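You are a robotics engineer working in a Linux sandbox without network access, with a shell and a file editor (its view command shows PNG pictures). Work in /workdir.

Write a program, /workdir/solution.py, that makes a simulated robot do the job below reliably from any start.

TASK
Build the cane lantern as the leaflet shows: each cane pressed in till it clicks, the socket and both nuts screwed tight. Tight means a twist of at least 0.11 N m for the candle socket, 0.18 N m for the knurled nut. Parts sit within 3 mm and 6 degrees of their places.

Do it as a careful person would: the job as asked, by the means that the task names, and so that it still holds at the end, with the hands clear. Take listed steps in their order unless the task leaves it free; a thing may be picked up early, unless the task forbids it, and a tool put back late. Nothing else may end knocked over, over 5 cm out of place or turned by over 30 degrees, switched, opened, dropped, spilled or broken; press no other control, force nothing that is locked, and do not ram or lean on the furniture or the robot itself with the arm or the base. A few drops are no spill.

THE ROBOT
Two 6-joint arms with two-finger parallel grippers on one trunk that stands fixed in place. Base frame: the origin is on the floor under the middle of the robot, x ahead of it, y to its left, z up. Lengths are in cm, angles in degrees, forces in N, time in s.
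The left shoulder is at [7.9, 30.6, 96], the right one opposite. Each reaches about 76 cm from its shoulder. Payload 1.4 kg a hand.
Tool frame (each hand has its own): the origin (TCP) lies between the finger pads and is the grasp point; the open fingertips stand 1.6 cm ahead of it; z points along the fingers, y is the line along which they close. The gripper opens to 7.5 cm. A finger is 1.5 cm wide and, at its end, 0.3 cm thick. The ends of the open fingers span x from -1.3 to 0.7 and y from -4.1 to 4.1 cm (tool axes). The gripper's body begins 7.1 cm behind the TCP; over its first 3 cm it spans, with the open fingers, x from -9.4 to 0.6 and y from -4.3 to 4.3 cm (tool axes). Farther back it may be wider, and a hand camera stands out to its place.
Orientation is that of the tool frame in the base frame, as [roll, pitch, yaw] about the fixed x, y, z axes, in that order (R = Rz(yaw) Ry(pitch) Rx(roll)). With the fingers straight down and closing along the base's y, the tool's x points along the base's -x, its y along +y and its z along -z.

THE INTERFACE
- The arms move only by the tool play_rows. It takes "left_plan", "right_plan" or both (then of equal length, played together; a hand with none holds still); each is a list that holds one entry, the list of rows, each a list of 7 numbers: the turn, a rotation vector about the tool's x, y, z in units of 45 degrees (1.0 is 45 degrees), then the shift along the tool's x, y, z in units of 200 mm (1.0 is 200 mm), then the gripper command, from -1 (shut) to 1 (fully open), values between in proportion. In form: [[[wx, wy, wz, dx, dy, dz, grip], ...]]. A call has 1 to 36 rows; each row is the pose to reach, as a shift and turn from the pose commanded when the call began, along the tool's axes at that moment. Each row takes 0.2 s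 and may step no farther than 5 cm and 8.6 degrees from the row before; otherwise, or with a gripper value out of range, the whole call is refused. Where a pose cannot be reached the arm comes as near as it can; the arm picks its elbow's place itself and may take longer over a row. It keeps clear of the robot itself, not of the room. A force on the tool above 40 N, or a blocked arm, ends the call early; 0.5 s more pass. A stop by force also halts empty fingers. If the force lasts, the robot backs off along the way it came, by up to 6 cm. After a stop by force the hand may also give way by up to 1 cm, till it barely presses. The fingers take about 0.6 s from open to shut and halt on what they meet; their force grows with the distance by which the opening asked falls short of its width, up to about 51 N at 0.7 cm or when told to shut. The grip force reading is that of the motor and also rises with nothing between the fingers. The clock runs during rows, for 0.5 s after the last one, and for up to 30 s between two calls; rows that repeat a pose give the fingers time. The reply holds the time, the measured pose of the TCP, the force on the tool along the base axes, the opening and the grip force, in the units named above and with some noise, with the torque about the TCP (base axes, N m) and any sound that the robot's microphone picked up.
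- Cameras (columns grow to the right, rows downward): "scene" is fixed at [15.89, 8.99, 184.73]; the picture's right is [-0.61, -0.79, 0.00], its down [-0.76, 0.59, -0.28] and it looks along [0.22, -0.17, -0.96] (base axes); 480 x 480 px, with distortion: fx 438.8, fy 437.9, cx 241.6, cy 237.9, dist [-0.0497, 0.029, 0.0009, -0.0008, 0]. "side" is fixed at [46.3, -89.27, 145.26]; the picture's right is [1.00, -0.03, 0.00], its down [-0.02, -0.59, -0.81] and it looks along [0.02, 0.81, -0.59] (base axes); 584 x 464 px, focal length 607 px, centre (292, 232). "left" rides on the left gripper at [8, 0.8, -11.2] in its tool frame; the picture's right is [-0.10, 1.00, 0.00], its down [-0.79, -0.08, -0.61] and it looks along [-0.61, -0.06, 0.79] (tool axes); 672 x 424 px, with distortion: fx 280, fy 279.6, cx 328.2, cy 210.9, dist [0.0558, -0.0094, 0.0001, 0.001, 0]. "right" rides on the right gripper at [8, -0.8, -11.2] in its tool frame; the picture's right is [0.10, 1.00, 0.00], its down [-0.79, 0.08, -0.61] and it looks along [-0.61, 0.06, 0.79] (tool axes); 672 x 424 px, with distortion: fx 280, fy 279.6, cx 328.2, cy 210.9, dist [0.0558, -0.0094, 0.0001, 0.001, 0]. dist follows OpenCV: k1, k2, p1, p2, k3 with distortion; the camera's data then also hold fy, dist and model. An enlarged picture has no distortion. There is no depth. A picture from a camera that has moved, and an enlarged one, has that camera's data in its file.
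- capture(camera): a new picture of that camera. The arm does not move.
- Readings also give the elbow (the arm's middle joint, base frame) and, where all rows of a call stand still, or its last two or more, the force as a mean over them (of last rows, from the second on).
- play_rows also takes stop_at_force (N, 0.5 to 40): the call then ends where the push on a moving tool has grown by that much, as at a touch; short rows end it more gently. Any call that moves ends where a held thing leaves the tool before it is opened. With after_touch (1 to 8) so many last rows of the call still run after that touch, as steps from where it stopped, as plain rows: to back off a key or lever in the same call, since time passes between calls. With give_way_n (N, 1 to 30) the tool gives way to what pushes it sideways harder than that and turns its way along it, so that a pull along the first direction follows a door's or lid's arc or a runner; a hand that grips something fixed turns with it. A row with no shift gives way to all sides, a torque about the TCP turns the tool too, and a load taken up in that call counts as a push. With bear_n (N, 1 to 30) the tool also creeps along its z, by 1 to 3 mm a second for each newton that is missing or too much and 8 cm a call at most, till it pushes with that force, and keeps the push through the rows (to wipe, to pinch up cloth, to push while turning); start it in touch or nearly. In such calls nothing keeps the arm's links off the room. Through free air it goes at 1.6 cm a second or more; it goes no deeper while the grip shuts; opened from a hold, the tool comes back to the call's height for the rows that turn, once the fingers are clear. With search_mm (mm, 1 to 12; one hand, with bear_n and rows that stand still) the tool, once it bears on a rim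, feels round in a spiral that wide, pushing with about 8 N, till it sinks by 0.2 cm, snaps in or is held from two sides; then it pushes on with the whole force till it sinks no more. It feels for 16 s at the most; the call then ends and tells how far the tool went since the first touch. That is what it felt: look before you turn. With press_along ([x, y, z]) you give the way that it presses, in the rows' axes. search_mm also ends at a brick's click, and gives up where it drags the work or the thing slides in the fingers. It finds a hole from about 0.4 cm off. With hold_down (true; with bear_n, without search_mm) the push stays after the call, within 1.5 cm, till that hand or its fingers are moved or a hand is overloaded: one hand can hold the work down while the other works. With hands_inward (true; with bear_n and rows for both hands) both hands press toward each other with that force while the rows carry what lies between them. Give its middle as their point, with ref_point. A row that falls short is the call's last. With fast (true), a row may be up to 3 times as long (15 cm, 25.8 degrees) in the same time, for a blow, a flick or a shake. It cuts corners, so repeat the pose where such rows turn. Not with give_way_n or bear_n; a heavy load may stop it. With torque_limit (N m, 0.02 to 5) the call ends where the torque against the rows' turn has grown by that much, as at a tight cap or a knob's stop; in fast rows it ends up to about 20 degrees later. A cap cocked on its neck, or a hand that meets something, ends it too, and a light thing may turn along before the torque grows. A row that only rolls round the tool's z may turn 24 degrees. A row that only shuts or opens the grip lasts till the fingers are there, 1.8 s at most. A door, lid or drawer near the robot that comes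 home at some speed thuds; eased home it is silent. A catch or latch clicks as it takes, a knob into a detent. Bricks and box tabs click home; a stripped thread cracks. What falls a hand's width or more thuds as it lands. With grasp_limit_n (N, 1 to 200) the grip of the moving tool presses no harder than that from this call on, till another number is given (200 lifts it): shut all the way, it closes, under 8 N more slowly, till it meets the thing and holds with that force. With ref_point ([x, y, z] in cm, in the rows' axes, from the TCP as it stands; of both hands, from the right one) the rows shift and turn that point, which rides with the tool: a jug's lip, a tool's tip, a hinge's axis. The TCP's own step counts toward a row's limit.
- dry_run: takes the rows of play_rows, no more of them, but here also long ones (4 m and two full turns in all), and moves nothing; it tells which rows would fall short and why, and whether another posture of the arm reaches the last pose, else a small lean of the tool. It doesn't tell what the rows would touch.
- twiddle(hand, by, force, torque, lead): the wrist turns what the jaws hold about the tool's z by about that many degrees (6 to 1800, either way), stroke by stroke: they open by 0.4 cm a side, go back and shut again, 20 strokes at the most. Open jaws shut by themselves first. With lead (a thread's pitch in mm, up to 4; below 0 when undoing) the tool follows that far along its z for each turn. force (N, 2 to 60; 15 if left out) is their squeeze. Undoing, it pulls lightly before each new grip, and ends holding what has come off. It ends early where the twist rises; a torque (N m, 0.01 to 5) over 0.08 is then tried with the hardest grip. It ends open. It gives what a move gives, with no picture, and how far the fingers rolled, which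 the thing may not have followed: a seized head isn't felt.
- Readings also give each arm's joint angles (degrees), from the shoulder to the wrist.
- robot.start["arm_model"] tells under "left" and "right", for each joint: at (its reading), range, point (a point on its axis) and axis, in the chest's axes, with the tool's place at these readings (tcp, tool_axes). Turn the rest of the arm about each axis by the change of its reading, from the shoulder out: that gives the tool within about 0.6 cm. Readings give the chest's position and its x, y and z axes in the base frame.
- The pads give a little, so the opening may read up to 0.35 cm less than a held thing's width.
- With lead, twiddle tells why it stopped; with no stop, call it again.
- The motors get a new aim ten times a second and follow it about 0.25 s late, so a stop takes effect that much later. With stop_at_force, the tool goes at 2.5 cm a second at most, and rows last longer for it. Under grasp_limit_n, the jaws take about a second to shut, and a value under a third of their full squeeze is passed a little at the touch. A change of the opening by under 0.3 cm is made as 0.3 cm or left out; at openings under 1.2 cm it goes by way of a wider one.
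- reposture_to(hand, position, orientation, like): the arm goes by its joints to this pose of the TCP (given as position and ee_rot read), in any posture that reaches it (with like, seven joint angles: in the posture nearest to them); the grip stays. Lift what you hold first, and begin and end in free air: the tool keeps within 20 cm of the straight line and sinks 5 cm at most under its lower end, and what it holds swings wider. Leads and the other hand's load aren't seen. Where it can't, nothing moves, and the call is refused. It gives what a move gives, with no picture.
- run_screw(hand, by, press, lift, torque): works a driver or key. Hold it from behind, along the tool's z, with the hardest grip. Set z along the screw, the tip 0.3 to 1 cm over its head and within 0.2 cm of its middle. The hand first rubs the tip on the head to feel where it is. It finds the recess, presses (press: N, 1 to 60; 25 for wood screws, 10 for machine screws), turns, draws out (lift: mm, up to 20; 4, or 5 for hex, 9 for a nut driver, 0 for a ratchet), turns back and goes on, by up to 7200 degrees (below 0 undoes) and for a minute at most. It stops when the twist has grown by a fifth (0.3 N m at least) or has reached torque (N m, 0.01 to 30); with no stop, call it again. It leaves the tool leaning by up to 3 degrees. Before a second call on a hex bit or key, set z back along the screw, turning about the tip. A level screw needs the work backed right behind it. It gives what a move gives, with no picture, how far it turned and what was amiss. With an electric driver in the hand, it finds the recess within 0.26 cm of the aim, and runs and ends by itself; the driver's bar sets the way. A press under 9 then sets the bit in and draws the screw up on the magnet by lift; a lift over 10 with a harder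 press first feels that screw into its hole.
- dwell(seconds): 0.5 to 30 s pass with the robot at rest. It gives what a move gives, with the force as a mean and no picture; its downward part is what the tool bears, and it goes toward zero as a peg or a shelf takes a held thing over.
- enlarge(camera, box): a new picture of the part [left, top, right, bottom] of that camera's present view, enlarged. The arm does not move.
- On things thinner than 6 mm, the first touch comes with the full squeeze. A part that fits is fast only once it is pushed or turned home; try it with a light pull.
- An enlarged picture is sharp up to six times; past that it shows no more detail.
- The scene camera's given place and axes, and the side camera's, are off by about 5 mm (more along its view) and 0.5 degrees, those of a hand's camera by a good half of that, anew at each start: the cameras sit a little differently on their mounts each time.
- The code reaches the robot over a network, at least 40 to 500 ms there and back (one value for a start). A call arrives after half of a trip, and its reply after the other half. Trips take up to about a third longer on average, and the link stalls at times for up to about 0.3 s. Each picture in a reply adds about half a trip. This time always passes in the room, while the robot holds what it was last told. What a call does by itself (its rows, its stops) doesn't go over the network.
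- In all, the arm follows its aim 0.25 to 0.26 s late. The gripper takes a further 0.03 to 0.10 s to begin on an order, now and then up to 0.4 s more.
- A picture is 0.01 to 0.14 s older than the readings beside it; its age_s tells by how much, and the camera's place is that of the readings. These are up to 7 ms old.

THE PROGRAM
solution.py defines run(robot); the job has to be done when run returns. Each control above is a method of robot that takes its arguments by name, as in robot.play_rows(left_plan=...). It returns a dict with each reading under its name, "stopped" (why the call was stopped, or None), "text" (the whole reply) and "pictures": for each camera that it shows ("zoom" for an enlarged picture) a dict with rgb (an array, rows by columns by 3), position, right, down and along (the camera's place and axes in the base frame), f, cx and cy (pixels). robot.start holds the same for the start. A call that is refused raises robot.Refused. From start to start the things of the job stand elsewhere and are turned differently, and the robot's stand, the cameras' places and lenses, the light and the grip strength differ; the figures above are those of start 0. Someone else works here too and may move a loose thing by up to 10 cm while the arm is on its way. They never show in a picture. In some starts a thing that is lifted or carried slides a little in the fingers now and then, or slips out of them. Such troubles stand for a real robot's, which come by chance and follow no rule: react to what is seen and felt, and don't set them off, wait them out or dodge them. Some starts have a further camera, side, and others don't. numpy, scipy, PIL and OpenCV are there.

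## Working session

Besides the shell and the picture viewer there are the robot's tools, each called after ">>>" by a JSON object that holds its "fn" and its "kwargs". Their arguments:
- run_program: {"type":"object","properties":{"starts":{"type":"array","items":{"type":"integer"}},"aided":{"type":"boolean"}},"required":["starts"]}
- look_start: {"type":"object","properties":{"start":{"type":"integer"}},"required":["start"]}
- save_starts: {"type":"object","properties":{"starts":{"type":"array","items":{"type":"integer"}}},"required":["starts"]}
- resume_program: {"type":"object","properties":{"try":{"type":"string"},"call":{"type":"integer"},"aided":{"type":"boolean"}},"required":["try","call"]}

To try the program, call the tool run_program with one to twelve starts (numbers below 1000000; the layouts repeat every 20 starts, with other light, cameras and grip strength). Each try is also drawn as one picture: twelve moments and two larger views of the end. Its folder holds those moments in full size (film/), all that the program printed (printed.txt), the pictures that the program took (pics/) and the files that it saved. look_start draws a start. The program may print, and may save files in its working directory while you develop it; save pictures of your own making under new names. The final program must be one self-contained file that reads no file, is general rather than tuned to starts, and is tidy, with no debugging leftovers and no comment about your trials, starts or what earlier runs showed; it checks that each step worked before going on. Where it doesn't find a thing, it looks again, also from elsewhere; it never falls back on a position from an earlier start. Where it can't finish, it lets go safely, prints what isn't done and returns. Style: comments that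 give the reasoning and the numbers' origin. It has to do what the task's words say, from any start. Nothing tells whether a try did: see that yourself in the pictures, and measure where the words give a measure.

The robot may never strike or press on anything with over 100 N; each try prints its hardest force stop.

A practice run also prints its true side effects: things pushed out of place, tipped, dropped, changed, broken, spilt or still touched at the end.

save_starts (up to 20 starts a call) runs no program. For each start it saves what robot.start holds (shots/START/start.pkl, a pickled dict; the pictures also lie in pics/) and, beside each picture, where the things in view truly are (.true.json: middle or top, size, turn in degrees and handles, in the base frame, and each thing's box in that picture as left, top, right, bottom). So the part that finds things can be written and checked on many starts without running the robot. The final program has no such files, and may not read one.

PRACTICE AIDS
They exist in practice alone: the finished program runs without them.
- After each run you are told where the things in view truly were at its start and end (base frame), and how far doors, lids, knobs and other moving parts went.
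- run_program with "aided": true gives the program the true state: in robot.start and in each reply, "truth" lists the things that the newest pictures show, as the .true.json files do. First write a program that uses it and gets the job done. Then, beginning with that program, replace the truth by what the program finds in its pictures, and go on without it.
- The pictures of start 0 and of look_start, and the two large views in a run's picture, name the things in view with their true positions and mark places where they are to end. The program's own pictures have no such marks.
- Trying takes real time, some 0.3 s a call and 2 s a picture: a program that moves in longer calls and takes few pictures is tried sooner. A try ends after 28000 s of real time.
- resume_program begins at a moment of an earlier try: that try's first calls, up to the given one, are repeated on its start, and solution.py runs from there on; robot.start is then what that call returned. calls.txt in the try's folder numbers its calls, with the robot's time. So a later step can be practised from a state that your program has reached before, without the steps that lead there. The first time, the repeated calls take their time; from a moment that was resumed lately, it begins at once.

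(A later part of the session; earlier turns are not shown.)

```bash
cd /workdir; cat src/e_arm.py src/f_survey.py
```

```text
# ---------------------------------------------------------------- one arm

JOINTS = [0, 1, 3, 4, 5, 6]  # the third of the seven listed joints never moves
SPRINGS = np.radians([80, 80, 80, 10, 10, 10])  # N m per degree that a joint lags, from pressing on a table
MID_POSTURE = np.array([20.0, 35, 85, 55, 90, 0])  # the joint angles over the middle of the table
FULL_OPENING = 7.5
PINCH = np.array([0, 0, 1.0])  # parts are taken with their axis through this point, 0.6 behind the fingertips


def pinching(point, heading, lean):
    """The hand pose that has an upright axis between the pads and the fingers' lowest corner level with point."""
    above = 0.6 * (np.cos(np.radians(lean)) + abs(np.sin(np.radians(lean))))
    return hand_pose(point + above * UP, heading, lean) @ frame(-PINCH)


# A finger in slices: z in the tool frame, x of its back edge (the front edge is at 0.6), and its inner and outer
# faces as distances from the pad.  The ends are from the robot's description, the rest is from pictures.
FINGER = np.array([[1.6, -0.6, 0.0, 0.3], [-0.7, -2.55, 0.0, 0.7], [-4.9, -6.2, 0.5, 2.2], [-7.1, -9.4, 0.8, 2.4]])


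def finger_corners(opening, side, margin):
    return np.array([[x, side * (opening / 2 + y), z + margin] for z, back, inner, outer in FINGER
                     for x in (back - margin, 0.6 + margin) for y in (inner - margin, outer + margin)])


@lru_cache(None)
def hand_points(opening):
    """Points on fingers, body and camera, in the tool frame."""
    points = []
    for z in np.arange(1.6, -7.2, -0.58):
        back, inner, outer = (np.interp(-z, -FINGER[:, 0], FINGER[:, k]) for k in (1, 2, 3))
        points += [[x, side * (opening / 2 + y), z] for x in np.linspace(back, 0.6, 3 + int(-back))
                   for y in (inner, outer) for side in (-1, 1)]
    points += [[x, y, -7.1] for x in np.linspace(-9.4, 0.6, 9) for y in np.linspace(-4.3, 4.3, 8)]
    points += [[x, y, -10.1] for x in (-9.4, 0.6) for y in np.linspace(-4.3, 4.3, 8)]
    points += [[x, y, -11.2] + 1.6 * side * axis for x, y in ((8, -0.8), (8, 0.8)) for axis in np.eye(3) for side in (-1, 1)]
    points += [[x, 0, -11.2] for x in (2, 3.5, 5)]
    return np.array(points)


class Arm:
    """Moves one arm to true poses.

    The readings are off by some degrees: each joint has an offset that changes slowly with its angle and load.
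    Once the offsets and the camera's seat are known, poses are converted between "as read" and "true" both ways.
    """

    def __init__(self, robot, side):
        self.robot, self.side = robot, side
        start, model = robot.start, robot.start['arm_model'][side]
        chest = frame(start['chest position'], squared_up(np.array(start['chest axes']).T))
        self.rest = np.array(model['at'])[JOINTS]
        self.limits = np.array(model['range'], float)[JOINTS]
        self.pivots = carried(chest, np.array(model['point'])[JOINTS])
        self.axes = np.array(model['axis'])[JOINTS] @ chest[:3, :3].T
        self.axes /= np.linalg.norm(self.axes, axis=1)[:, None]
        self.rest_tool = chest @ frame(model['tcp'], squared_up(np.array(model['tool_axes']).T))
        self.shoulder = self.pivots[0]
        self.outward = np.sign(self.shoulder[1])
        self.offset_terms = np.zeros((4, 6))
        self.opening = FULL_OPENING
        self.middle = 0.0  # the y at which the fingers really meet, learned from looking at what they hold
        self.load, self.held, self.weight = None, None, 0.0  # what the hand holds: shape, pose in the tool frame, N
        self.take_readings(start)
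        self.command = self.read.copy()
        self.lens = start['pictures'][side]
        self.stated_seat = inv(self.read) @ View.stated_pose(self.lens)
        self.seat = self.stated_seat.copy()

    # Kinematics

    def forward(self, q):
        """The tool's pose, and its Jacobian in cm and degrees per degree."""
        R, t, axes, pivots = np.eye(3), np.zeros(3), [], []
        for axis, pivot, angle in zip(self.axes, self.pivots, q - self.rest):
            axes.append(R @ axis)
            pivots.append(R @ pivot + t)
            turn = rot(axis * angle)
            t, R = t + R @ (pivot - turn @ pivot), R @ turn
        T = frame(t, R) @ self.rest_tool
        return T, np.vstack([np.radians(np.cross(axes, T[:3, 3] - pivots)).T, np.transpose(axes)])

    def solve(self, T):
        """Joint angles for a pose, and how far (cm, or 3 degrees) they fall short of it."""
        swing = bearing(T[:3, 3] - self.shoulder)
        q = np.r_[swing * self.axes[0, 2], MID_POSTURE[1:]]
        seed, jacobian = self.forward(q)
        q[5] = wrapped(heading_of(T) - heading_of(seed)) * np.sign(jacobian[5, 5])
        weight = np.array([1, 1, 1, 0.35, 0.35, 0.35])
        for _ in range(30):
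            q = np.clip(q, *self.limits.T)
            now, jacobian = self.forward(q)
            miss, jacobian = gap_to(now, T) * weight, jacobian * weight[:, None]
            if np.linalg.norm(miss) < 0.003:
                break
            step = np.linalg.solve(jacobian.T @ jacobian + 1e-4 * np.eye(6), jacobian.T @ miss)
            q = q + step * min(1, 25 / np.abs(step).max())
        return q, np.linalg.norm(miss)

    def slack(self, T):
        """Degrees left to the nearest joint stop at a true pose; negative where it is out of reach."""
        q, miss = self.solve(T)
        if miss > 0.05:
            return -miss
        q = q - self.offsets(q)
        room = np.minimum(q - self.limits[:, 0], self.limits[:, 1] - q)
        room[2] -= 25  # the elbow is straight at about 15 degrees, and a nearly straight arm is hard to steer
        return room.min()

    def offset_basis(self, q):
        """What a joint's offset may follow: nothing, its angle (twice), and the lever that gravity has on it."""
        angle = np.radians(q - MID_POSTURE)
        return np.array([np.ones(6), np.sin(angle), np.cos(angle) - 1, 3 * self.forward(q)[1][2]])

    def offsets(self, q):
        return np.sum(self.offset_terms * self.offset_basis(q), 0)

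    def as_true(self, read, q):
        return self.forward(q + self.offsets(q))[0] @ inv(self.forward(q)[0]) @ read

    def as_read(self, T):
        q = self.solve(T)[0]
        return self.forward(q - self.offsets(q - self.offsets(q)))[0] @ inv(self.forward(q)[0]) @ T

    def sprung(self, command, force, point):
        """The command that, with the tool held at the given one, exerts force (N) at a point of the tool frame."""
        q = self.solve(command)[0]
        now, jacobian = self.forward(q)
        moment = np.cross(now[:3, :3] @ point, force)
        torques = (np.degrees(jacobian[:3]).T @ force + jacobian[3:].T @ moment) / 100
        return self.forward(q + torques / SPRINGS)[0] @ inv(now) @ command

    def command_for(self, goal):
        command = self.as_read(goal)
        return command if self.load is None else self.sprung(command, self.weight * UP, self.held[:3, 3])

    # Readings

    def take_readings(self, reply):
        roll, pitch, yaw = reply[self.side + '_ee_rot']
        self.read = frame(reply[self.side + '_position'], rot([0, 0, yaw]) @ rot([0, pitch, 0]) @ rot([roll, 0, 0]))
        self.q = np.array(reply[self.side + '_joint angles'])[JOINTS]
        self.width = reply[self.side + '_width']
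        self.force = np.array(reply.get(self.side + '_mean force', reply[self.side + '_contact_force']))
        self.reply = reply

    @property
    def pose(self):
        return self.as_true(self.read, self.q)

    @property
    def lag(self):
        """How far the tool stays above its command: 0.2 to 0.5 going down in free air, more on contact."""
        return self.read[2, 3] - self.command[2, 3]

    def bulk(self):
        """Points on the hand and on what it holds, in the tool frame."""
        points = hand_points(round(max(self.opening, self.width), 1))
        return points if self.load is None else np.vstack([points, carried(self.held, self.load.hull(0))])

    def look(self, points=None):
        """A picture from the hand's camera at its true pose, enlarged round the points if some are given."""
        box = None if points is None else self.view_from(self.pose, self.width).box_round(points)
        if box is None:
            picture = self.robot.capture(camera=self.side)['pictures'][self.side]
        else:
            picture = self.robot.enlarge(camera=self.side, box=box)['pictures']['zoom']
        self.read = View.stated_pose(picture) @ inv(self.stated_seat)
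        return self.view_from(self.pose, self.width, picture)

    def view_from(self, pose, opening, picture=None):
        view = View(picture or self.lens, pose @ self.seat)
        view.fingers = [carried(pose, finger_corners(opening, side, 0.2)) for side in (-1, 1)]
        return view

    # Moves

    def play(self, commands, openings=None, **options):
        """Play commands (poses as read), one a row, with the opening asked in each row.  False if it was stopped."""
        openings = [self.opening] * len(commands) if openings is None else openings
        for first in range(0, len(commands), 36):
            part = commands[first:first + 36]
            steps = [inv(self.command) @ T for T in part]
            rows = [np.r_[rotvec(s[:3, :3]) / 45, s[:3, 3] / 20, 2 * w / FULL_OPENING - 1].tolist()
                    for s, w in zip(steps, openings[first:])]
            self.take_readings(self.robot.play_rows(**{self.side + '_plan': [rows]}, **options))
            self.command, self.opening = part[-1], openings[first + len(part) - 1]
            if self.reply['stopped'] or 'out of reach' in self.reply['text']:
                self.command = self.read.copy()
                return False
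        return True

    @staticmethod
    def line(start, goal, speed):
        """Rows along a straight line, at speed in cm/s; a row lasts 0.2 s and may turn by 8.6 degrees."""
        gap = gap_to(start, goal)
        count = int(max(1, np.ceil(np.linalg.norm(gap[:3]) / (0.2 * speed)), np.ceil(np.linalg.norm(gap[3:]) / 8)))
        return [nudged(start, gap * k / count) for k in range(1, count + 1)]

    def sweep(self, start, goal, speed):
        """Rows that turn all joints evenly, which keeps clear of their stops, lifted where that way would sag."""
        (a, _), (b, _) = self.solve(start), self.solve(goal)
        ends = [gap_to(self.forward(q)[0], T) for q, T in ((a, start), (b, goal))]
        way = [nudged(self.forward(a + (b - a) * s)[0], ends[0] * (1 - s) + ends[1] * s) for s in np.linspace(0, 1, 201)]
        gaps = np.array([gap_to(*pair) for pair in zip(way, way[1:])])
        effort = np.cumsum(np.maximum(np.linalg.norm(gaps[:, :3], axis=1) / (0.2 * speed), np.linalg.norm(gaps[:, 3:], axis=1) / 7))
        count, rows = int(np.ceil(effort[-1])), []
        for k in 1 + np.searchsorted(effort, effort[-1] * np.arange(1, count) / max(count, 1)):
            sag = np.interp(k, [0, 200], [start[2, 3], goal[2, 3]]) - way[k][2, 3]
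            while sag > 0.3 and self.solve(raised(way[k], sag + 0.3))[1] > 0.01:
                sag -= 0.5
            rows.append(raised(way[k], max(sag, 0)))
        return rows + [goal]

    def move(self, *goals, speed=16.0, opening=None):
        """Go through true poses and let the arm come to rest.  Short or upright stretches are straight."""
        rows = [self.command]
        for goal in map(self.command_for, goals):
            gap = gap_to(rows[-1], goal)
            straight = np.linalg.norm(gap[:2]) < 4 and np.linalg.norm(gap[3:]) < 10
            rows += (self.line if straight else self.sweep)(rows[-1], goal, speed)
        if opening is not None:
            self.opening = opening
        if not self.play(rows[1:] + rows[-1:] * (2 + int(speed / 6))):
            raise Setback('a move was cut short')

    def steer(self, goal, speed=4.0):
        """A short move to a true pose that makes up for the way the tool now trails its command."""
        target = nudged(self.command, gap_to(self.read, self.as_read(goal)))
        if not self.play(self.line(self.command, target, speed) + [target]):
            raise Setback('a move was cut short')

    def descend(self, goal, heights=(1.2, 0.4, 0.0)):
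        """Come down in stages.  The joints' friction stays the same while they keep moving, so each stage can
        make up for what the last one missed."""
        for height in heights:
            self.steer(raised(goal, height))

    def sink(self, depth, speed=3.0):
        """Command the tool down by depth and return how far it went."""
        before, target = self.read[2, 3], raised(self.command, -depth)
        self.play(self.line(self.command, target, speed) + [target])
        return before - self.read[2, 3]

    def grip(self, opening, force=None):
        options = {} if force is None else {'grasp_limit_n': force}
        self.play([self.command] * 2, [opening] * 2, **options)


# ---------------------------------------------------------------- finding the parts with the scene camera

class TopView:
    """The table as seen from straight above, pieced together from enlarged pictures of the scene camera."""

    CELL = 0.25
    LEVEL = 1.2  # drawn for this height above the table, about the middle of the flat parts

    def __init__(self, views, table, shoulders):
        self.eye, self.table = views[0].pose[:3, 3], table
        x, y = np.meshgrid(np.arange(15, 95, self.CELL), np.arange(-70, 70, self.CELL), indexing='ij')
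        self.grid = np.stack([x, y, 0 * x + table + self.LEVEL], -1)
        tones, depth = np.zeros(self.grid.shape, np.float32), np.zeros(x.shape)
        for view in views:
            pixels = view.project(self.grid)
            inside = np.minimum(pixels, view.size - 1 - pixels).min(-1).clip(0, 10) * view.f[0]
            better = inside > depth
            tones[better] = sampled(cv2.GaussianBlur(view.tones, (0, 0), 1.0), pixels)[better]
            depth[better] = inside[better]

        middle = (depth > 0) & (np.abs(x - 55) < 18) & (np.abs(y) < 45)  # most of this is bare table
        self.warm, self.green, self.light = np.moveaxis(tones - np.median(tones[middle], 0), -1, 0)
        plain = (depth > 0) & (np.abs(self.warm) < 0.07) & (np.abs(self.green) < 0.04) & (np.abs(self.light) < 0.45)
        _, labels, stats, _ = cv2.connectedComponentsWithStats(self.opened(plain, 1.5), connectivity=4)
        self.top = self.filled(labels == 1 + np.argmax(stats[1:, cv2.CC_STAT_AREA]))
        self.in_sight = depth > 0
        self.timber = (self.warm > 0.35) & self.top
        self.brass = self.timber & (self.green > 0.075)
        self.unclaimed = self.top.copy()
        self.likely = np.min([flat_distance(self.grid, s) for s in shoulders], 0) < 76  # the arms' reach

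    def opened(self, mask, size):
        return cv2.morphologyEx(mask.astype(np.uint8), cv2.MORPH_OPEN, np.ones([int(size / self.CELL) | 1] * 2))

    @staticmethod
    def filled(mask):
        hull = cv2.convexHull(cv2.findNonZero(mask.astype(np.uint8)))
        return cv2.fillConvexPoly(np.zeros(mask.shape, np.uint8), hull, 1) > 0

    def distance_to(self, mask):
        return cv2.distanceTransform((~mask).astype(np.uint8), cv2.DIST_L2, 5) * self.CELL

    def along_ray(self, points, height):
        """Where the camera's rays through these points pass a height above the table."""
        ray = np.asarray(points, float) - self.eye
        return self.eye + ray * (self.table + height - self.eye[2]) / ray[..., 2:]

    def cells(self, points):
        """The (column, row) at which points are drawn."""
        return (self.along_ray(points, self.LEVEL) - self.grid[0, 0])[..., 1::-1] / self.CELL

    def mean_over(self, image, region):
        """At each cell, the mean of the image over a region of offsets (x, y) from it."""
        span = np.arange(-15, 15.01, self.CELL)
        kernel = region(*np.meshgrid(span, span, indexing='ij')).astype(np.float32)
        return cv2.filter2D(image.astype(np.float32), -1, kernel / kernel.sum(), borderType=cv2.BORDER_CONSTANT)

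    def band(self, image, inner, outer):
        return self.mean_over(image, lambda x, y: (np.hypot(x, y) >= inner) & (np.hypot(x, y) < outer))

    def best(self, score, least, shape, height=LEVEL):
        """The place on the table with the highest score, which is then claimed; None if it is under least."""
        score = np.where(self.unclaimed & self.likely, cv2.GaussianBlur(score, (0, 0), 1), -np.inf)
        cell = np.unravel_index(np.argmax(score), score.shape)
        if score[cell] < least:
            return None
        pose = upright(np.r_[self.along_ray(self.grid[cell], height)[:2], self.table])
        self.claim(shape, pose)
        return pose

    def claim(self, shape, pose):
        drawn = np.zeros(self.top.shape, np.uint8)
        for barrel in shape.barrels + shape.screens:
            corners = self.cells(carried(pose, Shape([barrel]).hull(0.5)))
            cv2.fillConvexPoly(drawn, cv2.convexHull(np.int32(np.round(corners))), 1)
        self.unclaimed &= drawn == 0

    def rack(self, side):
        length, width = np.array(RACK_SIZE) / 2
        inside = self.mean_over(self.timber, lambda x, y: (np.abs(x) < length) & (np.abs(y) < width))
        around = self.mean_over(self.timber, lambda x, y: (np.abs(x) < length + 2) & (np.abs(y) < width + 1.5))
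        return self.best(np.where(self.grid[..., 1] * side > 0, 1.5 * inside - around, 0), 0.55, FULL_RACK)

    def foot(self, shape):
        inside = np.minimum(self.band(self.timber, 2, RING_BORE), self.band(self.timber, RING_BORE, PLATE_RADIUS))
        pose = self.best(inside - self.band(self.timber, PLATE_RADIUS, PLATE_RADIUS + 1.5), 0.5, Shape(), 0.8)
        if pose is None:
            return None
        posts = (STATIONS[list(POSTS), None] + np.linspace(2.5, 9, 14)[:, None] * UP)
        brass = cv2.GaussianBlur(self.brass.astype(np.float32), (0, 0), 2)
        turned = [pose @ upright(0, yaw) for yaw in range(0, 180, 2)]
        pose = max(turned, key=lambda T: sampled(brass, self.cells(carried(T, posts))).sum())
        self.claim(shape, pose)
        return pose

    def ring(self):
        timber = self.timber & self.unclaimed
        score = (self.band(timber, RING_BORE, PLATE_RADIUS) - self.band(timber, 0, RING_BORE)
                 - 0.5 * self.band(timber, PLATE_RADIUS, PLATE_RADIUS + 1.5))
        return self.best(score, 0.6, RING, 0.7)

    def leave_out_leaflets(self):
        """The leaflet's drawings pass for parts.  They are the large wooden patches left, and all behind them."""
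        timber = cv2.morphologyEx((self.timber & self.unclaimed).astype(np.uint8), cv2.MORPH_CLOSE, np.ones((5, 5)))
        _, labels, stats, _ = cv2.connectedComponentsWithStats(self.opened(timber, 1.0))
        wooden = np.bincount(labels.ravel(), ~self.brass.ravel()) * self.CELL ** 2
        drawings = (wooden > 15)[labels] & (labels > 0)
        self.likely &= self.distance_to(np.logical_or.accumulate(drawings, 0)) > 2.5

    def brass_disc(self, shape, height):
        """A socket or a nut.  The other kit's washer lies between them in size, so the rim must be where it belongs."""
        brass, radius = self.brass & self.unclaimed, shape.radius
        clear = self.band(self.in_sight & ~brass, radius + 0.2, radius + 0.7)
        return self.best(self.band(brass, 0, radius - 0.1) + clear - 1, 0.55, shape, height)

    def drab(self):
        """The cells that hold no strong colour."""
        return self.distance_to((np.abs(self.warm) > 0.4) | (np.abs(self.green) > 0.07) | ~self.top) > 0.6

    def candle(self):
        """A pale spot that, unlike the leaflet's paper, stands out from the table on every side."""
        pale = self.drab() * (self.warm + 0.15 * self.light.clip(0))
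        sides = [self.mean_over(pale, lambda x, y, d=d: np.hypot(x - d[0], y - d[1]) < 0.8)
                 for d in 3 * toward(np.arange(0, 360, 45))]
        return self.best(self.band(pale, 0, 1.9) - np.max(sides, 0), 0.03, CANDLE, CANDLE.height / 2)

    def glass(self):
        """Only its wall shows, faintly green: rings at several heights, each drawn where the camera sees it."""
        usable = self.drab() & self.unclaimed
        tint = usable * self.green.clip(-0.01, 0.03)
        wall, share = (self.band(image, GLASS.radius - 0.5, GLASS.radius) for image in (tint, usable))
        places = [self.cells(self.grid + (z - self.LEVEL) * UP) for z in np.linspace(0.5, 7.1, 7)]
        wall, share = (np.mean([sampled(image, place) for place in places], 0) for image in (wall, share))
        return self.best(wall / np.maximum(share, 0.6) - self.band(tint, 6, 9), 0.011, GLASS)

    def other_things(self):
        """Barrels over whatever else stands on the table, as tall as the other kit's pegs."""
        odd = self.opened((np.abs(self.warm) > 0.15) & self.unclaimed & (self.distance_to(~self.top) > 1), 1.0)
        lattice = (slice(None, None, 6),) * 2
        return [(x, y, 1.0, self.table, self.table + 10) for x, y, _ in self.grid[lattice][odd[lattice] > 0]]
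```

```bash
cd /workdir; cat src/g_bench.py src/h_hands.py
```

```text
# ---------------------------------------------------------------- what stands where

SHAPES = {'foot': FOOT, 'ring': RING, 'socket': SOCKET, 'candle': CANDLE, 'glass': GLASS, 'nut 1': NUT, 'nut 2': NUT,
          'left rack': FULL_RACK, 'right rack': FULL_RACK}


def clearance(points, barrels):
    """The least distance from points to barrels (x, y, radius, bottom, top), each taken down to the table."""
    if len(barrels) == 0:
        return np.inf
    aside = flat_distance(points[:, None], barrels[:, :3]) - barrels[:, 2]
    above = points[:, 2:] - barrels[:, 4]
    return (np.hypot(aside.clip(0), above.clip(0)) + np.maximum(aside, above).clip(max=0)).min()


class Calibration:
    """Least squares over sightings of level plates, for the arms' offsets and camera seats and the plates' poses."""

    # How large each unknown may be.  Per arm: four terms for each joint's offset (the robot's description gives
    # 2 to 6 degrees in all), then the seat's shifts and turns.  Per plate: x, y and yaw.  Last, the table.
    ARM_SPREAD = np.r_[[0.6, 1.2, 1.2, 2.5, 2, 3.5], [0.7] * 6, [0.5] * 6, [0.4] * 6, [0.3] * 3, [0.35] * 3]
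    SPREAD = np.r_[ARM_SPREAD, ARM_SPREAD, [1, 1, 10] * 2, 0.3]

    def __init__(self, arms, plates):
        self.arms, self.surveyed, self.plates = arms, plates, dict(plates)
        self.sightings = []
        self.x = np.zeros(len(self.SPREAD))

    def count(self, arm):
        return sum(sighting[0] is arm for sighting in self.sightings)

    def add(self, arm, name, seen):
        self.sightings.append((arm, name, arm.q, arm.read, seen))
        for _ in range(4):
            normal, pull = np.diag(self.SPREAD ** -2), -self.x / self.SPREAD ** 2
            for sighting in self.sightings:
                miss, slopes = self.linearised(*sighting)
                weighted = slopes.T / np.sqrt(1 + miss @ miss / 20)  # a stray sighting counts for less
                normal, pull = normal + weighted @ slopes, pull + weighted @ miss
            self.x += np.linalg.solve(normal, pull)
            for each, own in zip(self.arms, self.x[:60].reshape(2, 30)):
                each.offset_terms = own[:24].reshape(4, 6).copy()
                each.seat = each.stated_seat @ frame(own[24:27], rot(own[27:]))
            for plate, (x, y, yaw) in zip(self.surveyed, self.x[60:66].reshape(2, 3)):
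                self.plates[plate] = nudged(self.surveyed[plate], np.array([x, y, self.x[66], 0, 0, yaw]))

    def linearised(self, arm, name, q, read, seen):
        """A sighting's miss and its slopes, in units of its noise: 0.2 degrees, and what that makes at its range."""
        tool = arm.as_true(read, q)
        camera = tool @ arm.seat
        plate = camera @ seen

        def at_plate(twists, origin):
            return np.vstack([twists[:3] + np.radians(np.cross(twists[3:].T, plate[:3, 3] - origin)).T, twists[3:]])

        joints = at_plate(arm.forward(q + arm.offsets(q))[1], tool[:3, 3])
        slopes = np.zeros((6, len(self.x)))
        own, its = 30 * self.arms.index(arm), 60 + 3 * list(self.surveyed).index(name)
        slopes[:, own:own + 24] = np.tile(joints, 4) * arm.offset_basis(q).ravel()
        slopes[:, own + 24:own + 30] = at_plate(np.kron(np.eye(2), camera[:3, :3]), camera[:3, 3])
        slopes[[0, 1, 5, 2], [its, its + 1, its + 2, 66]] = -1
        noise = np.repeat([np.radians(0.2) * np.linalg.norm(seen[:3, 3]), 0.2], 3)
        return gap_to(plate, self.plates[name]) / noise, slopes / noise[:, None]


class Bench:
    """The table and the things on it."""

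    def __init__(self, robot, arms):
        self.robot, self.arms = robot, arms
        self.table = 74.0  # a table's usual height; calibrate() measures it
        self.shapes = dict(SHAPES)  # the foot's shape grows and the racks' shrink as the work goes on
        self.poses = {}
        self.others = []
        self.top_view = None
        self.scene_error = np.zeros(3)

    def scene_views(self):
        whole = View(self.robot.capture(camera='scene')['pictures']['scene'])
        corners = np.array([[0, 0, 0], [0, 33, 0], [33, 0, 0], [33, 33, 0]])
        boxes = [whole.box_round(corners + [x, y, self.table]) for x in (20, 53) for y in (-66, -33, 0, 33)]
        return [whole] + [View(self.robot.enlarge(camera='scene', box=box)['pictures']['zoom']) for box in boxes if box]

    def read_off(self, views, names, error):
        """Find the named things in pictures from one place.  Large ones come first, so as to rule them out."""
        top = TopView(views, self.table, [arm.shoulder for arm in self.arms])
        found = {'left rack': top.rack(1), 'right rack': top.rack(-1), 'foot': top.foot(self.shapes['foot'])}
        if 'ring' in names:
            found['ring'] = top.ring()
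        top.leave_out_leaflets()
        finders = {'socket': lambda: top.brass_disc(SOCKET, 1.0), 'nut 1': lambda: top.brass_disc(NUT, 0.8),
                   'nut 2': lambda: top.brass_disc(NUT, 0.8), 'candle': top.candle, 'glass': top.glass}
        found.update({name: finder() for name, finder in finders.items() if name in names})
        return top, {name: nudged(T, np.r_[-error, 0, 0, 0]) for name, T in found.items() if T is not None}

    def survey(self, names):
        for arm in self.arms:
            self.park(arm)
        self.top_view, found = self.read_off(self.scene_views(), names, self.scene_error)
        self.others = self.top_view.other_things()
        self.poses.update(found)
        missing = [name for name in names if name not in found]
        if missing:
            raise Setback('not found: %s' % ', '.join(missing))

    def barrels(self, without=(), near=None):
        """All that a hand has to keep clear of."""
        rows = list(self.others)
        for name, pose in self.poses.items():
            if name not in without:
                for x, y, radius, low, high, _ in self.shapes[name].barrels + self.shapes[name].screens:
                    rows.append((*carried(pose, [x, y, 0])[:2], radius, pose[2, 3] + low, pose[2, 3] + high + 0.2))
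        rows = np.array(rows).reshape(-1, 5)
        return rows if near is None else rows[flat_distance(rows[:, :3], near) - rows[:, 2] < 22]

    # Getting about

    def overhead(self, arm, pose, room=None):
        """The pose above this one at which hand and load are room above the table; drawn in if that is out of reach."""
        lowest = carried(pose, arm.bulk())[:, 2].min()
        pose = raised(pose, max(0.0, self.table + (room or self.headroom()) - lowest))
        inward = toward(bearing(arm.shoulder - pose[:3, 3]))
        drawn_in = (frame(pose[:3, 3] + by * inward, pose[:3, :3]) for by in np.arange(0, 12, 0.5))
        return next((T for T in drawn_in if arm.slack(T) >= 0), pose)

    def headroom(self):
        return self.barrels()[:, 4].max(initial=self.table + POST_TOP) - self.table + 1.5

    def way_over(self, arm, goal):
        """Where to cross over.  An empty hand passes above everything; a load goes low, so as not to fall far."""
        barrels = self.barrels()
        for room in np.r_[np.arange(1.5, self.headroom(), 1.5) if arm.load else [], self.headroom()]:
            way = [self.overhead(arm, T, room) for T in (arm.pose, goal)]
            if all(clearance(carried(T, arm.bulk()), barrels) > 1.3 for T in way + arm.sweep(*way, 10)):
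                break
        return way

    def travel(self, arm, goal, opening=None):
        """Up, across and down to goal, with the other arm out of the way."""
        for other in self.arms:
            if other is not arm:
                self.park(other)
        way = self.way_over(arm, goal)
        arm.move(*way, speed=12 if arm.load else 18, opening=opening)
        if goal[2, 3] < way[-1][2, 3]:
            arm.move(goal, speed=10)

    def park(self, arm):
        """Out to the side, where the arm hides nothing of the table and leaves the other one room."""
        swing = 70 * arm.outward
        goal = hand_pose(np.r_[(arm.shoulder + 27 * toward(swing))[:2], arm.shoulder[2] + 2], swing, 10)
        if flat_distance(arm.pose[:3, 3], goal[:3, 3]) > 4:
            arm.move(self.overhead(arm, arm.pose), goal, speed=20)

    def hand_choices(self, arm, tip, opening, leans, barrels, rise):
        """For each lean, the cost and pose of the best way to have the fingertips at tip and lift them by rise."""
        swing, points, best = bearing(tip - arm.shoulder), hand_points(opening), {}
        for lean in leans:
            for roll in range(-90, 91, 15):
                pose = pinching(tip, swing + roll, lean)
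                cost = self.hand_cost(arm, pose, points, barrels, rise) + abs(roll) / 60
                if cost < best.get(lean, [np.inf])[0]:
                    best[lean] = cost, pose
        return best

    def hand_cost(self, arm, pose, points, barrels, rise):
        slack = arm.slack(pose)
        if slack < 0:
            return np.inf
        slack = min(slack, arm.slack(raised(pose, rise)))
        points = carried(pose, points)
        room = min(clearance(points, barrels), points[:, 2].min() - self.table + 1.0)
        if slack < 0 or room < 0.2:
            return np.inf
        return max(0, 15 - slack) / 8 + 3 * max(0, 1.5 - room) ** 2

    # Seeing

    def spot(self, arm, name, reach, spread, least=0.55, view=None):
        """Look at a thing with a hand's camera and note where it stands."""
        shape, guess = self.shapes[name], self.poses[name]
        view = view or arm.look(carried(guess, shape.hull(reach + 0.5)))
        fit = Fit(view, shape + self.screens_round(name), guess, spread, reach)
        if fit.support < least:
            raise Lost('the %s is not where it was' % name)
        return fit

    def screens_round(self, name):
        """The neighbours of a thing, in its own frame, since they may hide part of it."""
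        into = inv(self.poses[name])
        rows = self.barrels([name], near=self.poses[name][:3, 3])
        level = self.poses[name][2, 3]
        return Shape(screens=[(*carried(into, [x, y, level])[:2], r, low - level, high - level, NOTHING)
                              for x, y, r, low, high in rows])

    def calibrate(self):
        """Have both arms look at foot and ring from many sides, which tells their errors and the table's height."""
        surveyed = {name: self.poses[name] for name in ('foot', 'ring')}
        calibration = Calibration(self.arms, surveyed)
        for arm in self.arms:
            for name in sorted(surveyed, key=lambda name: flat_distance(surveyed[name][:3, 3], arm.shoulder)):
                for pose in self.viewpoints(arm, self.poses[name][:3, 3], 7):
                    self.travel(arm, pose)
                    fit = self.sight_plate(arm, name, 4.5 if calibration.count(arm) < 4 else 2.5)
                    calibration.add(arm, name, inv(fit.view.pose) @ fit.pose)
                    self.poses.update(calibration.plates)
        self.table = self.poses['foot'][2, 3]
        error = np.mean([surveyed[name][:3, 3] - self.poses[name][:3, 3] for name in surveyed], 0)
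        self.scene_error += error * [1, 1, 0]
        for name in set(self.poses) - set(surveyed):
            self.poses[name] = nudged(self.poses[name], np.r_[-error, 0, 0, 0])
        return calibration

    def sight_plate(self, arm, name, reach):
        """A free fit of foot or ring.  The scene camera does not tell how the ring's holes lie, so turns are tried."""
        shape, guess = self.shapes[name], self.poses[name]
        view = arm.look(carried(guess, shape.hull(reach)))
        shape = shape + self.screens_round(name)
        fits = []
        for yaw in (0, -8.6, 8.6):
            fit = Fit(view, shape, guess @ upright(0, yaw), [2, 2, 2, 6, 6, 6], reach)
            fits.append(Fit(view, shape, fit.pose, [2, 2, 2, 6, 6, 6], 0.3))
            if fits[-1].support > 0.85:
                break
        fit = max(fits, key=lambda f: f.support)
        if fit.support < 0.7:
            raise Lost('the %s is not where it was' % name)
        return fit

    def viewpoints(self, arm, point, count):
        """Poses above everything with a plate at point in plain view: the nearest, then the most unlike postures."""
        rim, options = point + 8 * toward(np.arange(0, 360, 30)), []
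        swing, level = bearing(point - arm.shoulder), self.table + self.headroom() + 1
        for roll, lean, back, higher in product((0, -35, 35, -70, 70), (0, 12, 25, 40), (-4, 2, 8, 14, 20), (0, 8)):
            pose = hand_pose(point - back * toward(swing + roll / 2), swing + roll, lean)
            pose = raised(pose, level + higher - carried(pose, hand_points(FULL_OPENING))[:, 2].min())
            view = arm.view_from(pose, FULL_OPENING)
            pixels, eye = view.project(rim), view.pose[:3, 3]
            steep = flat_distance(eye, point) < 1.2 * (eye[2] - point[2])  # at a flat angle the holes close up
            if steep and view.shows(pixels, 15).all() and view.covered(pixels).mean() < 0.3 and arm.slack(pose) > 3:
                options.append((np.linalg.norm(view.pose[:3, 3] - point), arm.solve(pose)[0], pose))
        options.sort(key=lambda option: option[0])
        options = [option for option in options if option[0] < options[0][0] + 12]
        chosen = options[:1]
        while len(chosen) < min(count, len(options)):
            chosen.append(max(options, key=lambda o: min(np.linalg.norm((o[1] - c[1]) * [1, 1, 1, 1, 1, 0.5]) for c in chosen)))
        return [pose for _, _, pose in sorted(chosen, key=lambda c: (c is not chosen[0], c[1][5]))]


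# ---------------------------------------------------------------- taking and putting

LEANS = (0, 10, 20, 30, 38, 45, 52, 60)
ON_TABLE = [1.5, 1.5, 0.3, 0.3, 0.3, 3]  # how a thing on the table may differ from where it was noted
IN_HAND = [0.2, 0.08, 0.15, 0.7, 2, 1]  # and a held one, which the pads leave free mainly in x and about y


def levelled(T):
    return upright(T[:3, 3], bearing(T[:3, 0]))


class Hands:
    """The motions that all steps are made of."""

    def __init__(self, bench):
        self.bench, self.arms = bench, bench.arms

    def approach(self, arm, name, hand, opening, rise):
        """Hover over a thing, look at it and come down with open fingers to the planned pose, moved along with it."""
        bench = self.bench
        planned = bench.poses[name]
        bench.travel(arm, raised(hand, rise), opening)
        bench.poses[name] = levelled(bench.spot(arm, name, 2.0, ON_TABLE).pose)
        if name not in ('foot', 'ring'):
            bench.poses[name][:3, :3] = planned[:3, :3]
        if flat_distance(planned[:3, 3], bench.poses[name][:3, 3]) > 1.5:
            raise Setback('the %s has shifted, so its grasp is planned anew' % name)
        hand = bench.poses[name] @ inv(planned) @ hand
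        arm.move(raised(hand, rise), raised(hand, 1.5), speed=8)
        arm.descend(hand, (0.5, 0.0))

    def close_on(self, arm, shape, pose, grasp, pinch=(0, 0, 0)):
        """Shut the fingers on a part at pose.  They draw the point pinch of it into their middle plane."""
        arm.grip(0, grasp.force)
        if not grasp.width - 0.5 < arm.width < grasp.width + 0.3:
            arm.grip(grasp.opening)
            raise Lost('the fingers closed to %.1f cm instead of %.1f' % (arm.width, grasp.width))
        arm.load, arm.held, arm.weight = shape, inv(arm.pose) @ pose, grasp.weight
        arm.held[1, 3] -= carried(arm.held, pinch + grasp.tip * UP)[1]

    def look_in_hand(self, arm, spread, reach=0.6, view=None):
        """Measure how the load sits in the fingers.  spread is about the fingertips, in the tool's axes."""
        guess = arm.pose @ arm.held
        view = view or arm.look(carried(guess, arm.load.hull(reach + 0.3)))
        fit = Fit(view, arm.load, guess, spread, reach, about=arm.pose @ frame(PINCH))
        if fit.support > 0.45:
            arm.held = inv(arm.pose) @ fit.pose
        return fit

    def holding_at(self, arm, hand, place):
        """The hand pose nearest to hand that has its round load stand upright at place."""
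        load = hand @ arm.held
        righted = rot(np.degrees(np.cross(load[:3, 2], UP))) @ load[:3, :3]
        return frame(place, righted) @ inv(arm.held)

    def let_go(self, arm, opening):
        arm.grip(opening)
        arm.load = None
        arm.move(self.bench.overhead(arm, arm.pose), speed=10)

    def set_down(self, arm, hand, opening):
        """Lower the load onto the table, where it is to stand with the hand at this pose."""
        self.bench.travel(arm, raised(hand, 1.5))
        arm.descend(hand, (0.5,))
        arm.weight = 0.0
        arm.move(raised(hand, -0.4), speed=3)
        pose = levelled(arm.pose @ arm.held)
        self.let_go(arm, opening)
        return frame([*pose[:2, 3], self.bench.table], pose[:3, :3])

    # Round parts

    def choices(self, arm, name, place, leans, without=()):
        """The best hand poses, by lean, for a round part that stands at place."""
        grasp, shape = grasp_of(name), self.bench.shapes[name]
        barrels = self.bench.barrels([name, *without], near=place)
        return self.bench.hand_choices(arm, place + grasp.tip * UP, grasp.opening, leans, barrels, shape.height - grasp.tip + 2)

    def plan(self, name, start, end, arms, leans):
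        """The cheapest (cost, arm, pose to take, pose to put) that brings a round part from start to end, or None.

        The part must stay upright, so the lean is the same at both ends; the headings are free.
        """
        plans = []
        for arm in arms:
            takes = self.choices(arm, name, start, leans)
            puts = self.choices(arm, name, end, list(takes))
            plans += [(takes[lean][0] + puts[lean][0] + abs(lean - 10) / 25, arm, takes[lean][1], puts[lean][1]) for lean in puts]
        return min(plans, key=lambda plan: plan[0], default=None)

    def take(self, arm, name, hand):
        bench, grasp, shape = self.bench, grasp_of(name), self.bench.shapes[name]
        rise = shape.height - grasp.tip + 2
        self.approach(arm, name, hand, grasp.opening, rise)
        pose = bench.poses[name]
        pinch = min(grasp.pinches, key=lambda point: flat_distance(carried(pose, point), carried(hand, PINCH)))
        self.close_on(arm, shape, pose, grasp, pinch)
        del bench.poses[name]
        arm.move(raised(arm.pose, 2.5), speed=5)
        self.look_in_hand(arm, IN_HAND)

    def shift(self, name, plan):
        """Carry a round part to another place on the table."""
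        _, arm, take, put = plan
        self.take(arm, name, take)
        place = np.r_[carried(put, PINCH)[:2], self.bench.table]
        self.bench.poses[name] = self.set_down(arm, self.holding_at(arm, put, place), grasp_of(name).opening)
```

```bash
cd /workdir; cat dev_hooks.py lib.py; cat x3.py x9.py
```

```text
# ======================================================= DEV HOOKS
import pickle,base64,time,sys,traceback
np.set_printoptions(precision=2,suppress=True,linewidth=200)
class D: n=0;pic=0;plays=[];t=0;truth=None;ck=0;save=True
def log(*a):
    with open('log.txt','a') as f: print('[%d %.0fs]'%(D.n,D.t),*a,file=f)
def fm(T): return '%s yaw %.1f tilt %.1f'%(T[:3,3],bearing(T[:3,0]),tilt_of(T))
class Spy:
    def __init__(s,r): s.r=r;s.start=r.start;s.Refused=r.Refused
    def __getattr__(s,k):
        def call(**kw):
            rep=getattr(s.r,k)(**kw);D.n+=1;D.t=rep.get('time',D.t);D.truth=rep.get('truth',D.truth)
            extra={a:b for a,b in rep.items() if not a.startswith(('left_','right_','chest')) and a not in('time','text','pictures','truth') and b is not None and 'joints allow' not in a and k not in('enlarge','capture')}
            if extra: log('  ',k,extra)
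            return rep
        return call
def overlay(fit):
    im=fit.view.rgb[...,::-1].copy()
    for c in fit.view.fingers:
        p=fit.view.project(c);cv2.polylines(im,[np.int32(p[ConvexHull(p).vertices])],True,(255,128,0),1)
    if hasattr(fit,'on_edge'):
      for p,o in zip(fit.pixels,fit.on_edge): cv2.circle(im,tuple(np.int32(p*16)),12,(0,255,0) if o else (0,0,255),-1,cv2.LINE_AA,4)
    return im
_fi=Fit.__init__
def _fit(s,view,shape,*a,**k):
    _fi(s,view,shape,*a,**k);D.pic+=1;nm='f%04d_%d.jpg'%(D.n,D.pic)
    log('   fit',nm,'r%.1f'%shape.radius,'sup %.2f n %d'%(s.support,s.count),'step',s.step)
    if D.save: cv2.imwrite(nm,overlay(s))
Fit.__init__=_fit
_pl=Arm.play
def _play(s,commands,*a,**k):
    q0=s.q.copy();r=_pl(s,commands,*a,**k)
    D.plays.append((s.side,D.n,q0,[s.solve(c)[0] for c in commands[-4:]],s.solve(s.read)[0],s.q.copy(),k));return r
Arm.play=_play
def shot(robot,cam,pts,name):
    v=View(robot.start0['pictures'][cam]) if hasattr(robot,'start0') and 0 else D.cams.get(cam)
    if v is None: return
    p=robot.enlarge(camera=cam,box=v.box_round(pts))['pictures']['zoom'];cv2.imwrite('s%04d_%s.jpg'%(D.n,name),p['rgb'][...,::-1])
def checkpoint(obj,name):
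    import io
    class P(pickle.Pickler):
        def persistent_id(s,o): return 'robot' if isinstance(o,Spy) else None
        def reducer_override(s,o):
            if type(o).__name__ in CLS and not isinstance(o,type): return (dict,(),None,None,iter([('__cls',type(o).__name__),('__d',{k:v for k,v in o.__dict__.items() if k not in('_tones',)})]))
            return NotImplemented
    b=io.BytesIO();P(b).dump((obj,D.n,D.cams));import zlib;open('ck_%s.pkl'%name,'wb').write(zlib.compress(b.getvalue(),1));log('CHECKPOINT',name,'call',D.n)
CLS=('Bench','Arm','Shape','View','TopView','Builder','Grasp','Hold','Calibration','Hands')
def restore(robot,path):
    import io,zlib
    class U(pickle.Unpickler):
        def persistent_load(s,i): return robot
    memo={}
    def fix(o):
        if id(o) in memo: return memo[id(o)]
        if isinstance(o,dict) and '__cls' in o:
            c=globals()[o['__cls']];n=c.__new__(c);memo[id(o)]=n;n.__dict__.update({k:fix(v) for k,v in o['__d'].items()})
            if c is View:n._tones=None
            return n
        if isinstance(o,dict): return {k:fix(v) for k,v in o.items()}
        if isinstance(o,(list,tuple)): return type(o)(fix(v) for v in o)
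        return o
    raw=U(io.BytesIO(zlib.decompress(open(path,'rb').read()))).load();obj,D.n,D.cams=fix(raw);return obj
def dev_run(body):
    def run(robot):
        spy=Spy(robot);D.cams={c:View(p) for c,p in robot.start.get('pictures',{}).items() if c in('scene','side')};D.truth=robot.start.get('truth')
        try: body(spy)
        except Exception: log(traceback.format_exc());print(traceback.format_exc()[-600:])
        pickle.dump(D.plays,open('plays.pkl','wb'))
    return run
def tr(name):
    for t in D.truth or []:
        if t['name']==name: return {k:v for k,v in t.items() if k not in('name','box','size','foot_top_z')}
def sync(h,robot,n):
    D.n=n
    for a in h.arms: a.take_readings(robot.start);a.command=a.read.copy();a.opening=a.width;a.load=None
def ty(n): return (tr(n) or {}).get('yaw')
import glob,pickle,sys,time,json
for _f in sorted(glob.glob('/workdir/src/[a-x]_*.py')): exec(compile(open(_f).read(),_f,'exec'))
np.set_printoptions(precision=2,suppress=True,linewidth=160)
def overlay(fit,im=None):
    im=fit.view.rgb[...,::-1].copy() if im is None else im
    for c in fit.view.fingers:
        p=fit.view.project(c);cv2.polylines(im,[np.int32(p[ConvexHull(p).vertices])],True,(255,128,0),1)
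    if hasattr(fit,'on_edge'):
      for p,o in zip(fit.pixels,fit.on_edge): cv2.circle(im,tuple(np.int32(p*16)),12,(0,255,0) if o else (0,0,255),-1,cv2.LINE_AA,4)
    return im
class FakeRobot:
    def __init__(s,st): s.start=st
def scatter(series,xr,yr,title='',size=(440,300)):
    im=np.full((size[1],size[0],3),255,np.uint8);X=lambda x:int((x-xr[0])/(xr[1]-xr[0])*size[0]);Y=lambda y:int((yr[1]-y)/(yr[1]-yr[0])*size[1])
    cv2.line(im,(0,Y(0)),(size[0],Y(0)),(150,)*3);cv2.line(im,(X(0),0),(X(0),size[1]),(150,)*3);cv2.rectangle(im,(0,0),(size[0]-1,size[1]-1),(0,0,0))
    for (xs,ys),c in zip(series,[(255,0,0),(0,0,255),(0,160,0),(0,0,0)]):
        for x,y in zip(xs,ys): cv2.circle(im,(X(x),Y(y)),2,c,-1)
    cv2.putText(im,'%s x%s y%s'%(title,xr,yr),(4,14),0,.45,(0,0,0));return im
def setup(robot):
    arms=[Arm(robot,s) for s in('right','left')];b=Bench(robot,arms)
    b.survey(list(SHAPES));c=b.calibrate()
    for a in arms:
        e=np.array([gap_to(a.as_true(o[3],o[2])@a.seat@o[4],c.plates[o[1]]) for o in c.sightings if o[0] is a]);log(a.side,len(e),np.sqrt((e**2).mean(0)),abs(e).max(0))
    log(c.x,{k:v[:3,3] for k,v in b.poses.items()})
    return Hands(b)
@dev_run
def run(robot):
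    D.save=False;h=setup(robot);D.save=True;checkpoint(h,'cal');b=h.bench;a=h.arms[0];g=GRASPS['post']
    F=b.poses['foot'];k=min(POSTS,key=lambda k:carried(F,STATIONS[k])[1])
    tip=carried(F,STATIONS[k]+g.tip*UP)
    hand=hand_pose(tip,15,15)@frame(-FINGERTIP)
    h.approach(a,'foot',hand,g.opening,7);log('gap',gap_to(a.pose,hand))
    h.close_on(a,FOOT,b.poses.pop('foot'),g,STATIONS[k]);log('width',a.width,fm(a.pose@a.held))
    a.move(raised(a.pose,6),speed=5);f=h.look_in_hand(a,[.3,.3,.3,4,6,3],1.5);log('lifted',fm(f.pose),a.force,a.reply['right_moment'],a.lag)
    goal=upright([42.0,-9,b.table],100 if k==7 or 1 else 0)
    goal=min((goal,goal@upright(0,180)),key=lambda T:abs(wrapped(bearing(T[:,0])-bearing(F[:,0]))))
    goal[:2,3]=44,-10
    b.poses['foot']=h.set_down(a,goal@inv(a.held),g.opening)
    b.poses['foot']=levelled(b.spot(a,'foot',2,ON_TABLE).pose);log(fm(b.poses['foot']));checkpoint(h,'moved')
    R=np.random.RandomState(0);base=hand_pose([42,-8,88],30,15);a.move(base)
    for i in range(30):
        step=R.randn(3)*[.1,.1,.1];r0=a.read.copy();t=nudged(a.command,np.r_[step,0,0,0]);a.play([t,t]);r1=a.read.copy();a.play([t]*3)
        log('step',step,gap_to(r0,r1)[:3],gap_to(r1,a.read)[:3],a.solve(a.read)[0]-a.solve(a.command)[0])
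def tcane(p):
    c=[t for t in D.truth if t['name']=='lantern cane'];t=min(c,key=lambda t:flat_distance(t['centre'],p));return t['centre'],t['tilt']
@dev_run
def run(robot):
    h=restore(robot,'/workdir/runs/012_start0/ck_moved.pkl');b=h.bench;a=h.arms[0];b.shapes=dict(SHAPES);a.middle=0;g=GRASPS['cane']
    left=list(range(6));b.shapes['foot']=FOOT;done=[]
    for n,(j,k,lean) in enumerate(((0,9,0),(1,10,10),(2,11,20),(3,12,30),(4,8,20),(5,13,38))):
        R=b.poses['right rack'];p=carried(R,RACK_PLACES[j]);hand=pinching(p+g.tip*UP,bearing(p-a.shoulder)+20,lean)
        h.approach(a,'right rack',hand@frame([0,-a.middle,0]),g.opening,3.5);R=b.poses['right rack']
        h.close_on(a,CANE,R@frame(RACK_PLACES[j]),g);a.held[1,3]+=a.middle;left.remove(j);b.shapes['right rack']=rack_with(left)
        log('w',a.width,'held',a.held[:3,3]);a.move(raised(a.pose,3.5),speed=4)
        f=h.look_in_hand(a,IN_HAND);a.middle=carried(a.held,g.tip*UP)[1];log('held',a.held[:3,3],'cane',fm(f.pose),tcane(f.pose[:3,3]),a.middle)
        hole=lambda:carried(b.poses['foot'],STATIONS[k]+FOOT_TOP*UP)
        put=b.hand_choices(a,hole()+g.tip*UP,g.opening,[lean],b.barrels(near=hole()),3)[lean][1];log('put heading',heading_of(put))
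        b.travel(a,h.holding_at(a,put,hole()+2*UP))
        for z in(.9,.4):
            a.steer(h.holding_at(a,put,hole()+z*UP))
            v=a.look(np.vstack([carried(b.poses['foot'],BARE_FOOT.hull(.3)),carried(a.pose@a.held,CANE.hull(.3))]))
            f=h.look_in_hand(a,IN_HAND,.3,v);b.poses['cane']=f.pose;b.shapes['cane']=CANE
            b.poses['foot']=levelled(b.spot(a,'foot',1.,ON_TABLE,view=v).pose);del b.poses['cane']
            log('z',z,'off',(a.pose@a.held)[:3,3]-hole(),fm(f.pose),tcane(f.pose[:3,3]),tr('lantern foot'))
        if n==0: checkpoint(h,'over')
        goal=h.holding_at(a,put,hole())
        rel=lambda:(a.pose@a.held)[:3,3]-hole()
        for z in(0,-.4,-.8):
            a.steer(raised(goal,z));log('z',z,rel(),a.lag,a.force)
        if 0:
            for F in(6,12,20,28):
                a.take_readings(robot.play_rows(right_plan=[[[0,0,0,0,0,0,-1]]*8],bear_n=F,press_along=(-UP@a.read[:3,:3]).tolist(),**({'search_mm':4} if F==6 and rel()[2]>-.3 else {})));a.command=a.read.copy()
                log('bear',F,rel(),tilt_of(a.pose@a.held),a.force,a.reply['text'].split('1.0]]')[-1][:300])
                if "snap" in a.reply["text"]:break
        else:
            base=a.as_read(raised(goal,-1.2))
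            for F in(4,8,12,15,18,21,25,30):
                t=a.sprung(base,-F*UP,a.held[:3,3]);a.play(a.line(a.command,t,3)+[t]*3)
                log('ff',F,rel(),tilt_of(a.pose@a.held),a.force,a.reply['text'].split('1.0]]')[-1][:300])
                if "snap" in a.reply["text"]:break
        t=base;a.play(a.line(a.command,t,5)+[t]*2);log('eased',rel(),a.force)
        h.let_go(a,g.opening);done.append(k)
        b.shapes['foot']=sum(((CANE.at([0,0,.6])if i in done else FOOT_HOLE).at(STATIONS[i]) for i in HOLES),BARE_FOOT)
        b.poses['foot']=levelled(b.spot(a,'foot',1.,ON_TABLE).pose);log('end',tcane(hole()),tr('lantern foot'),fm(b.poses['foot']))
```

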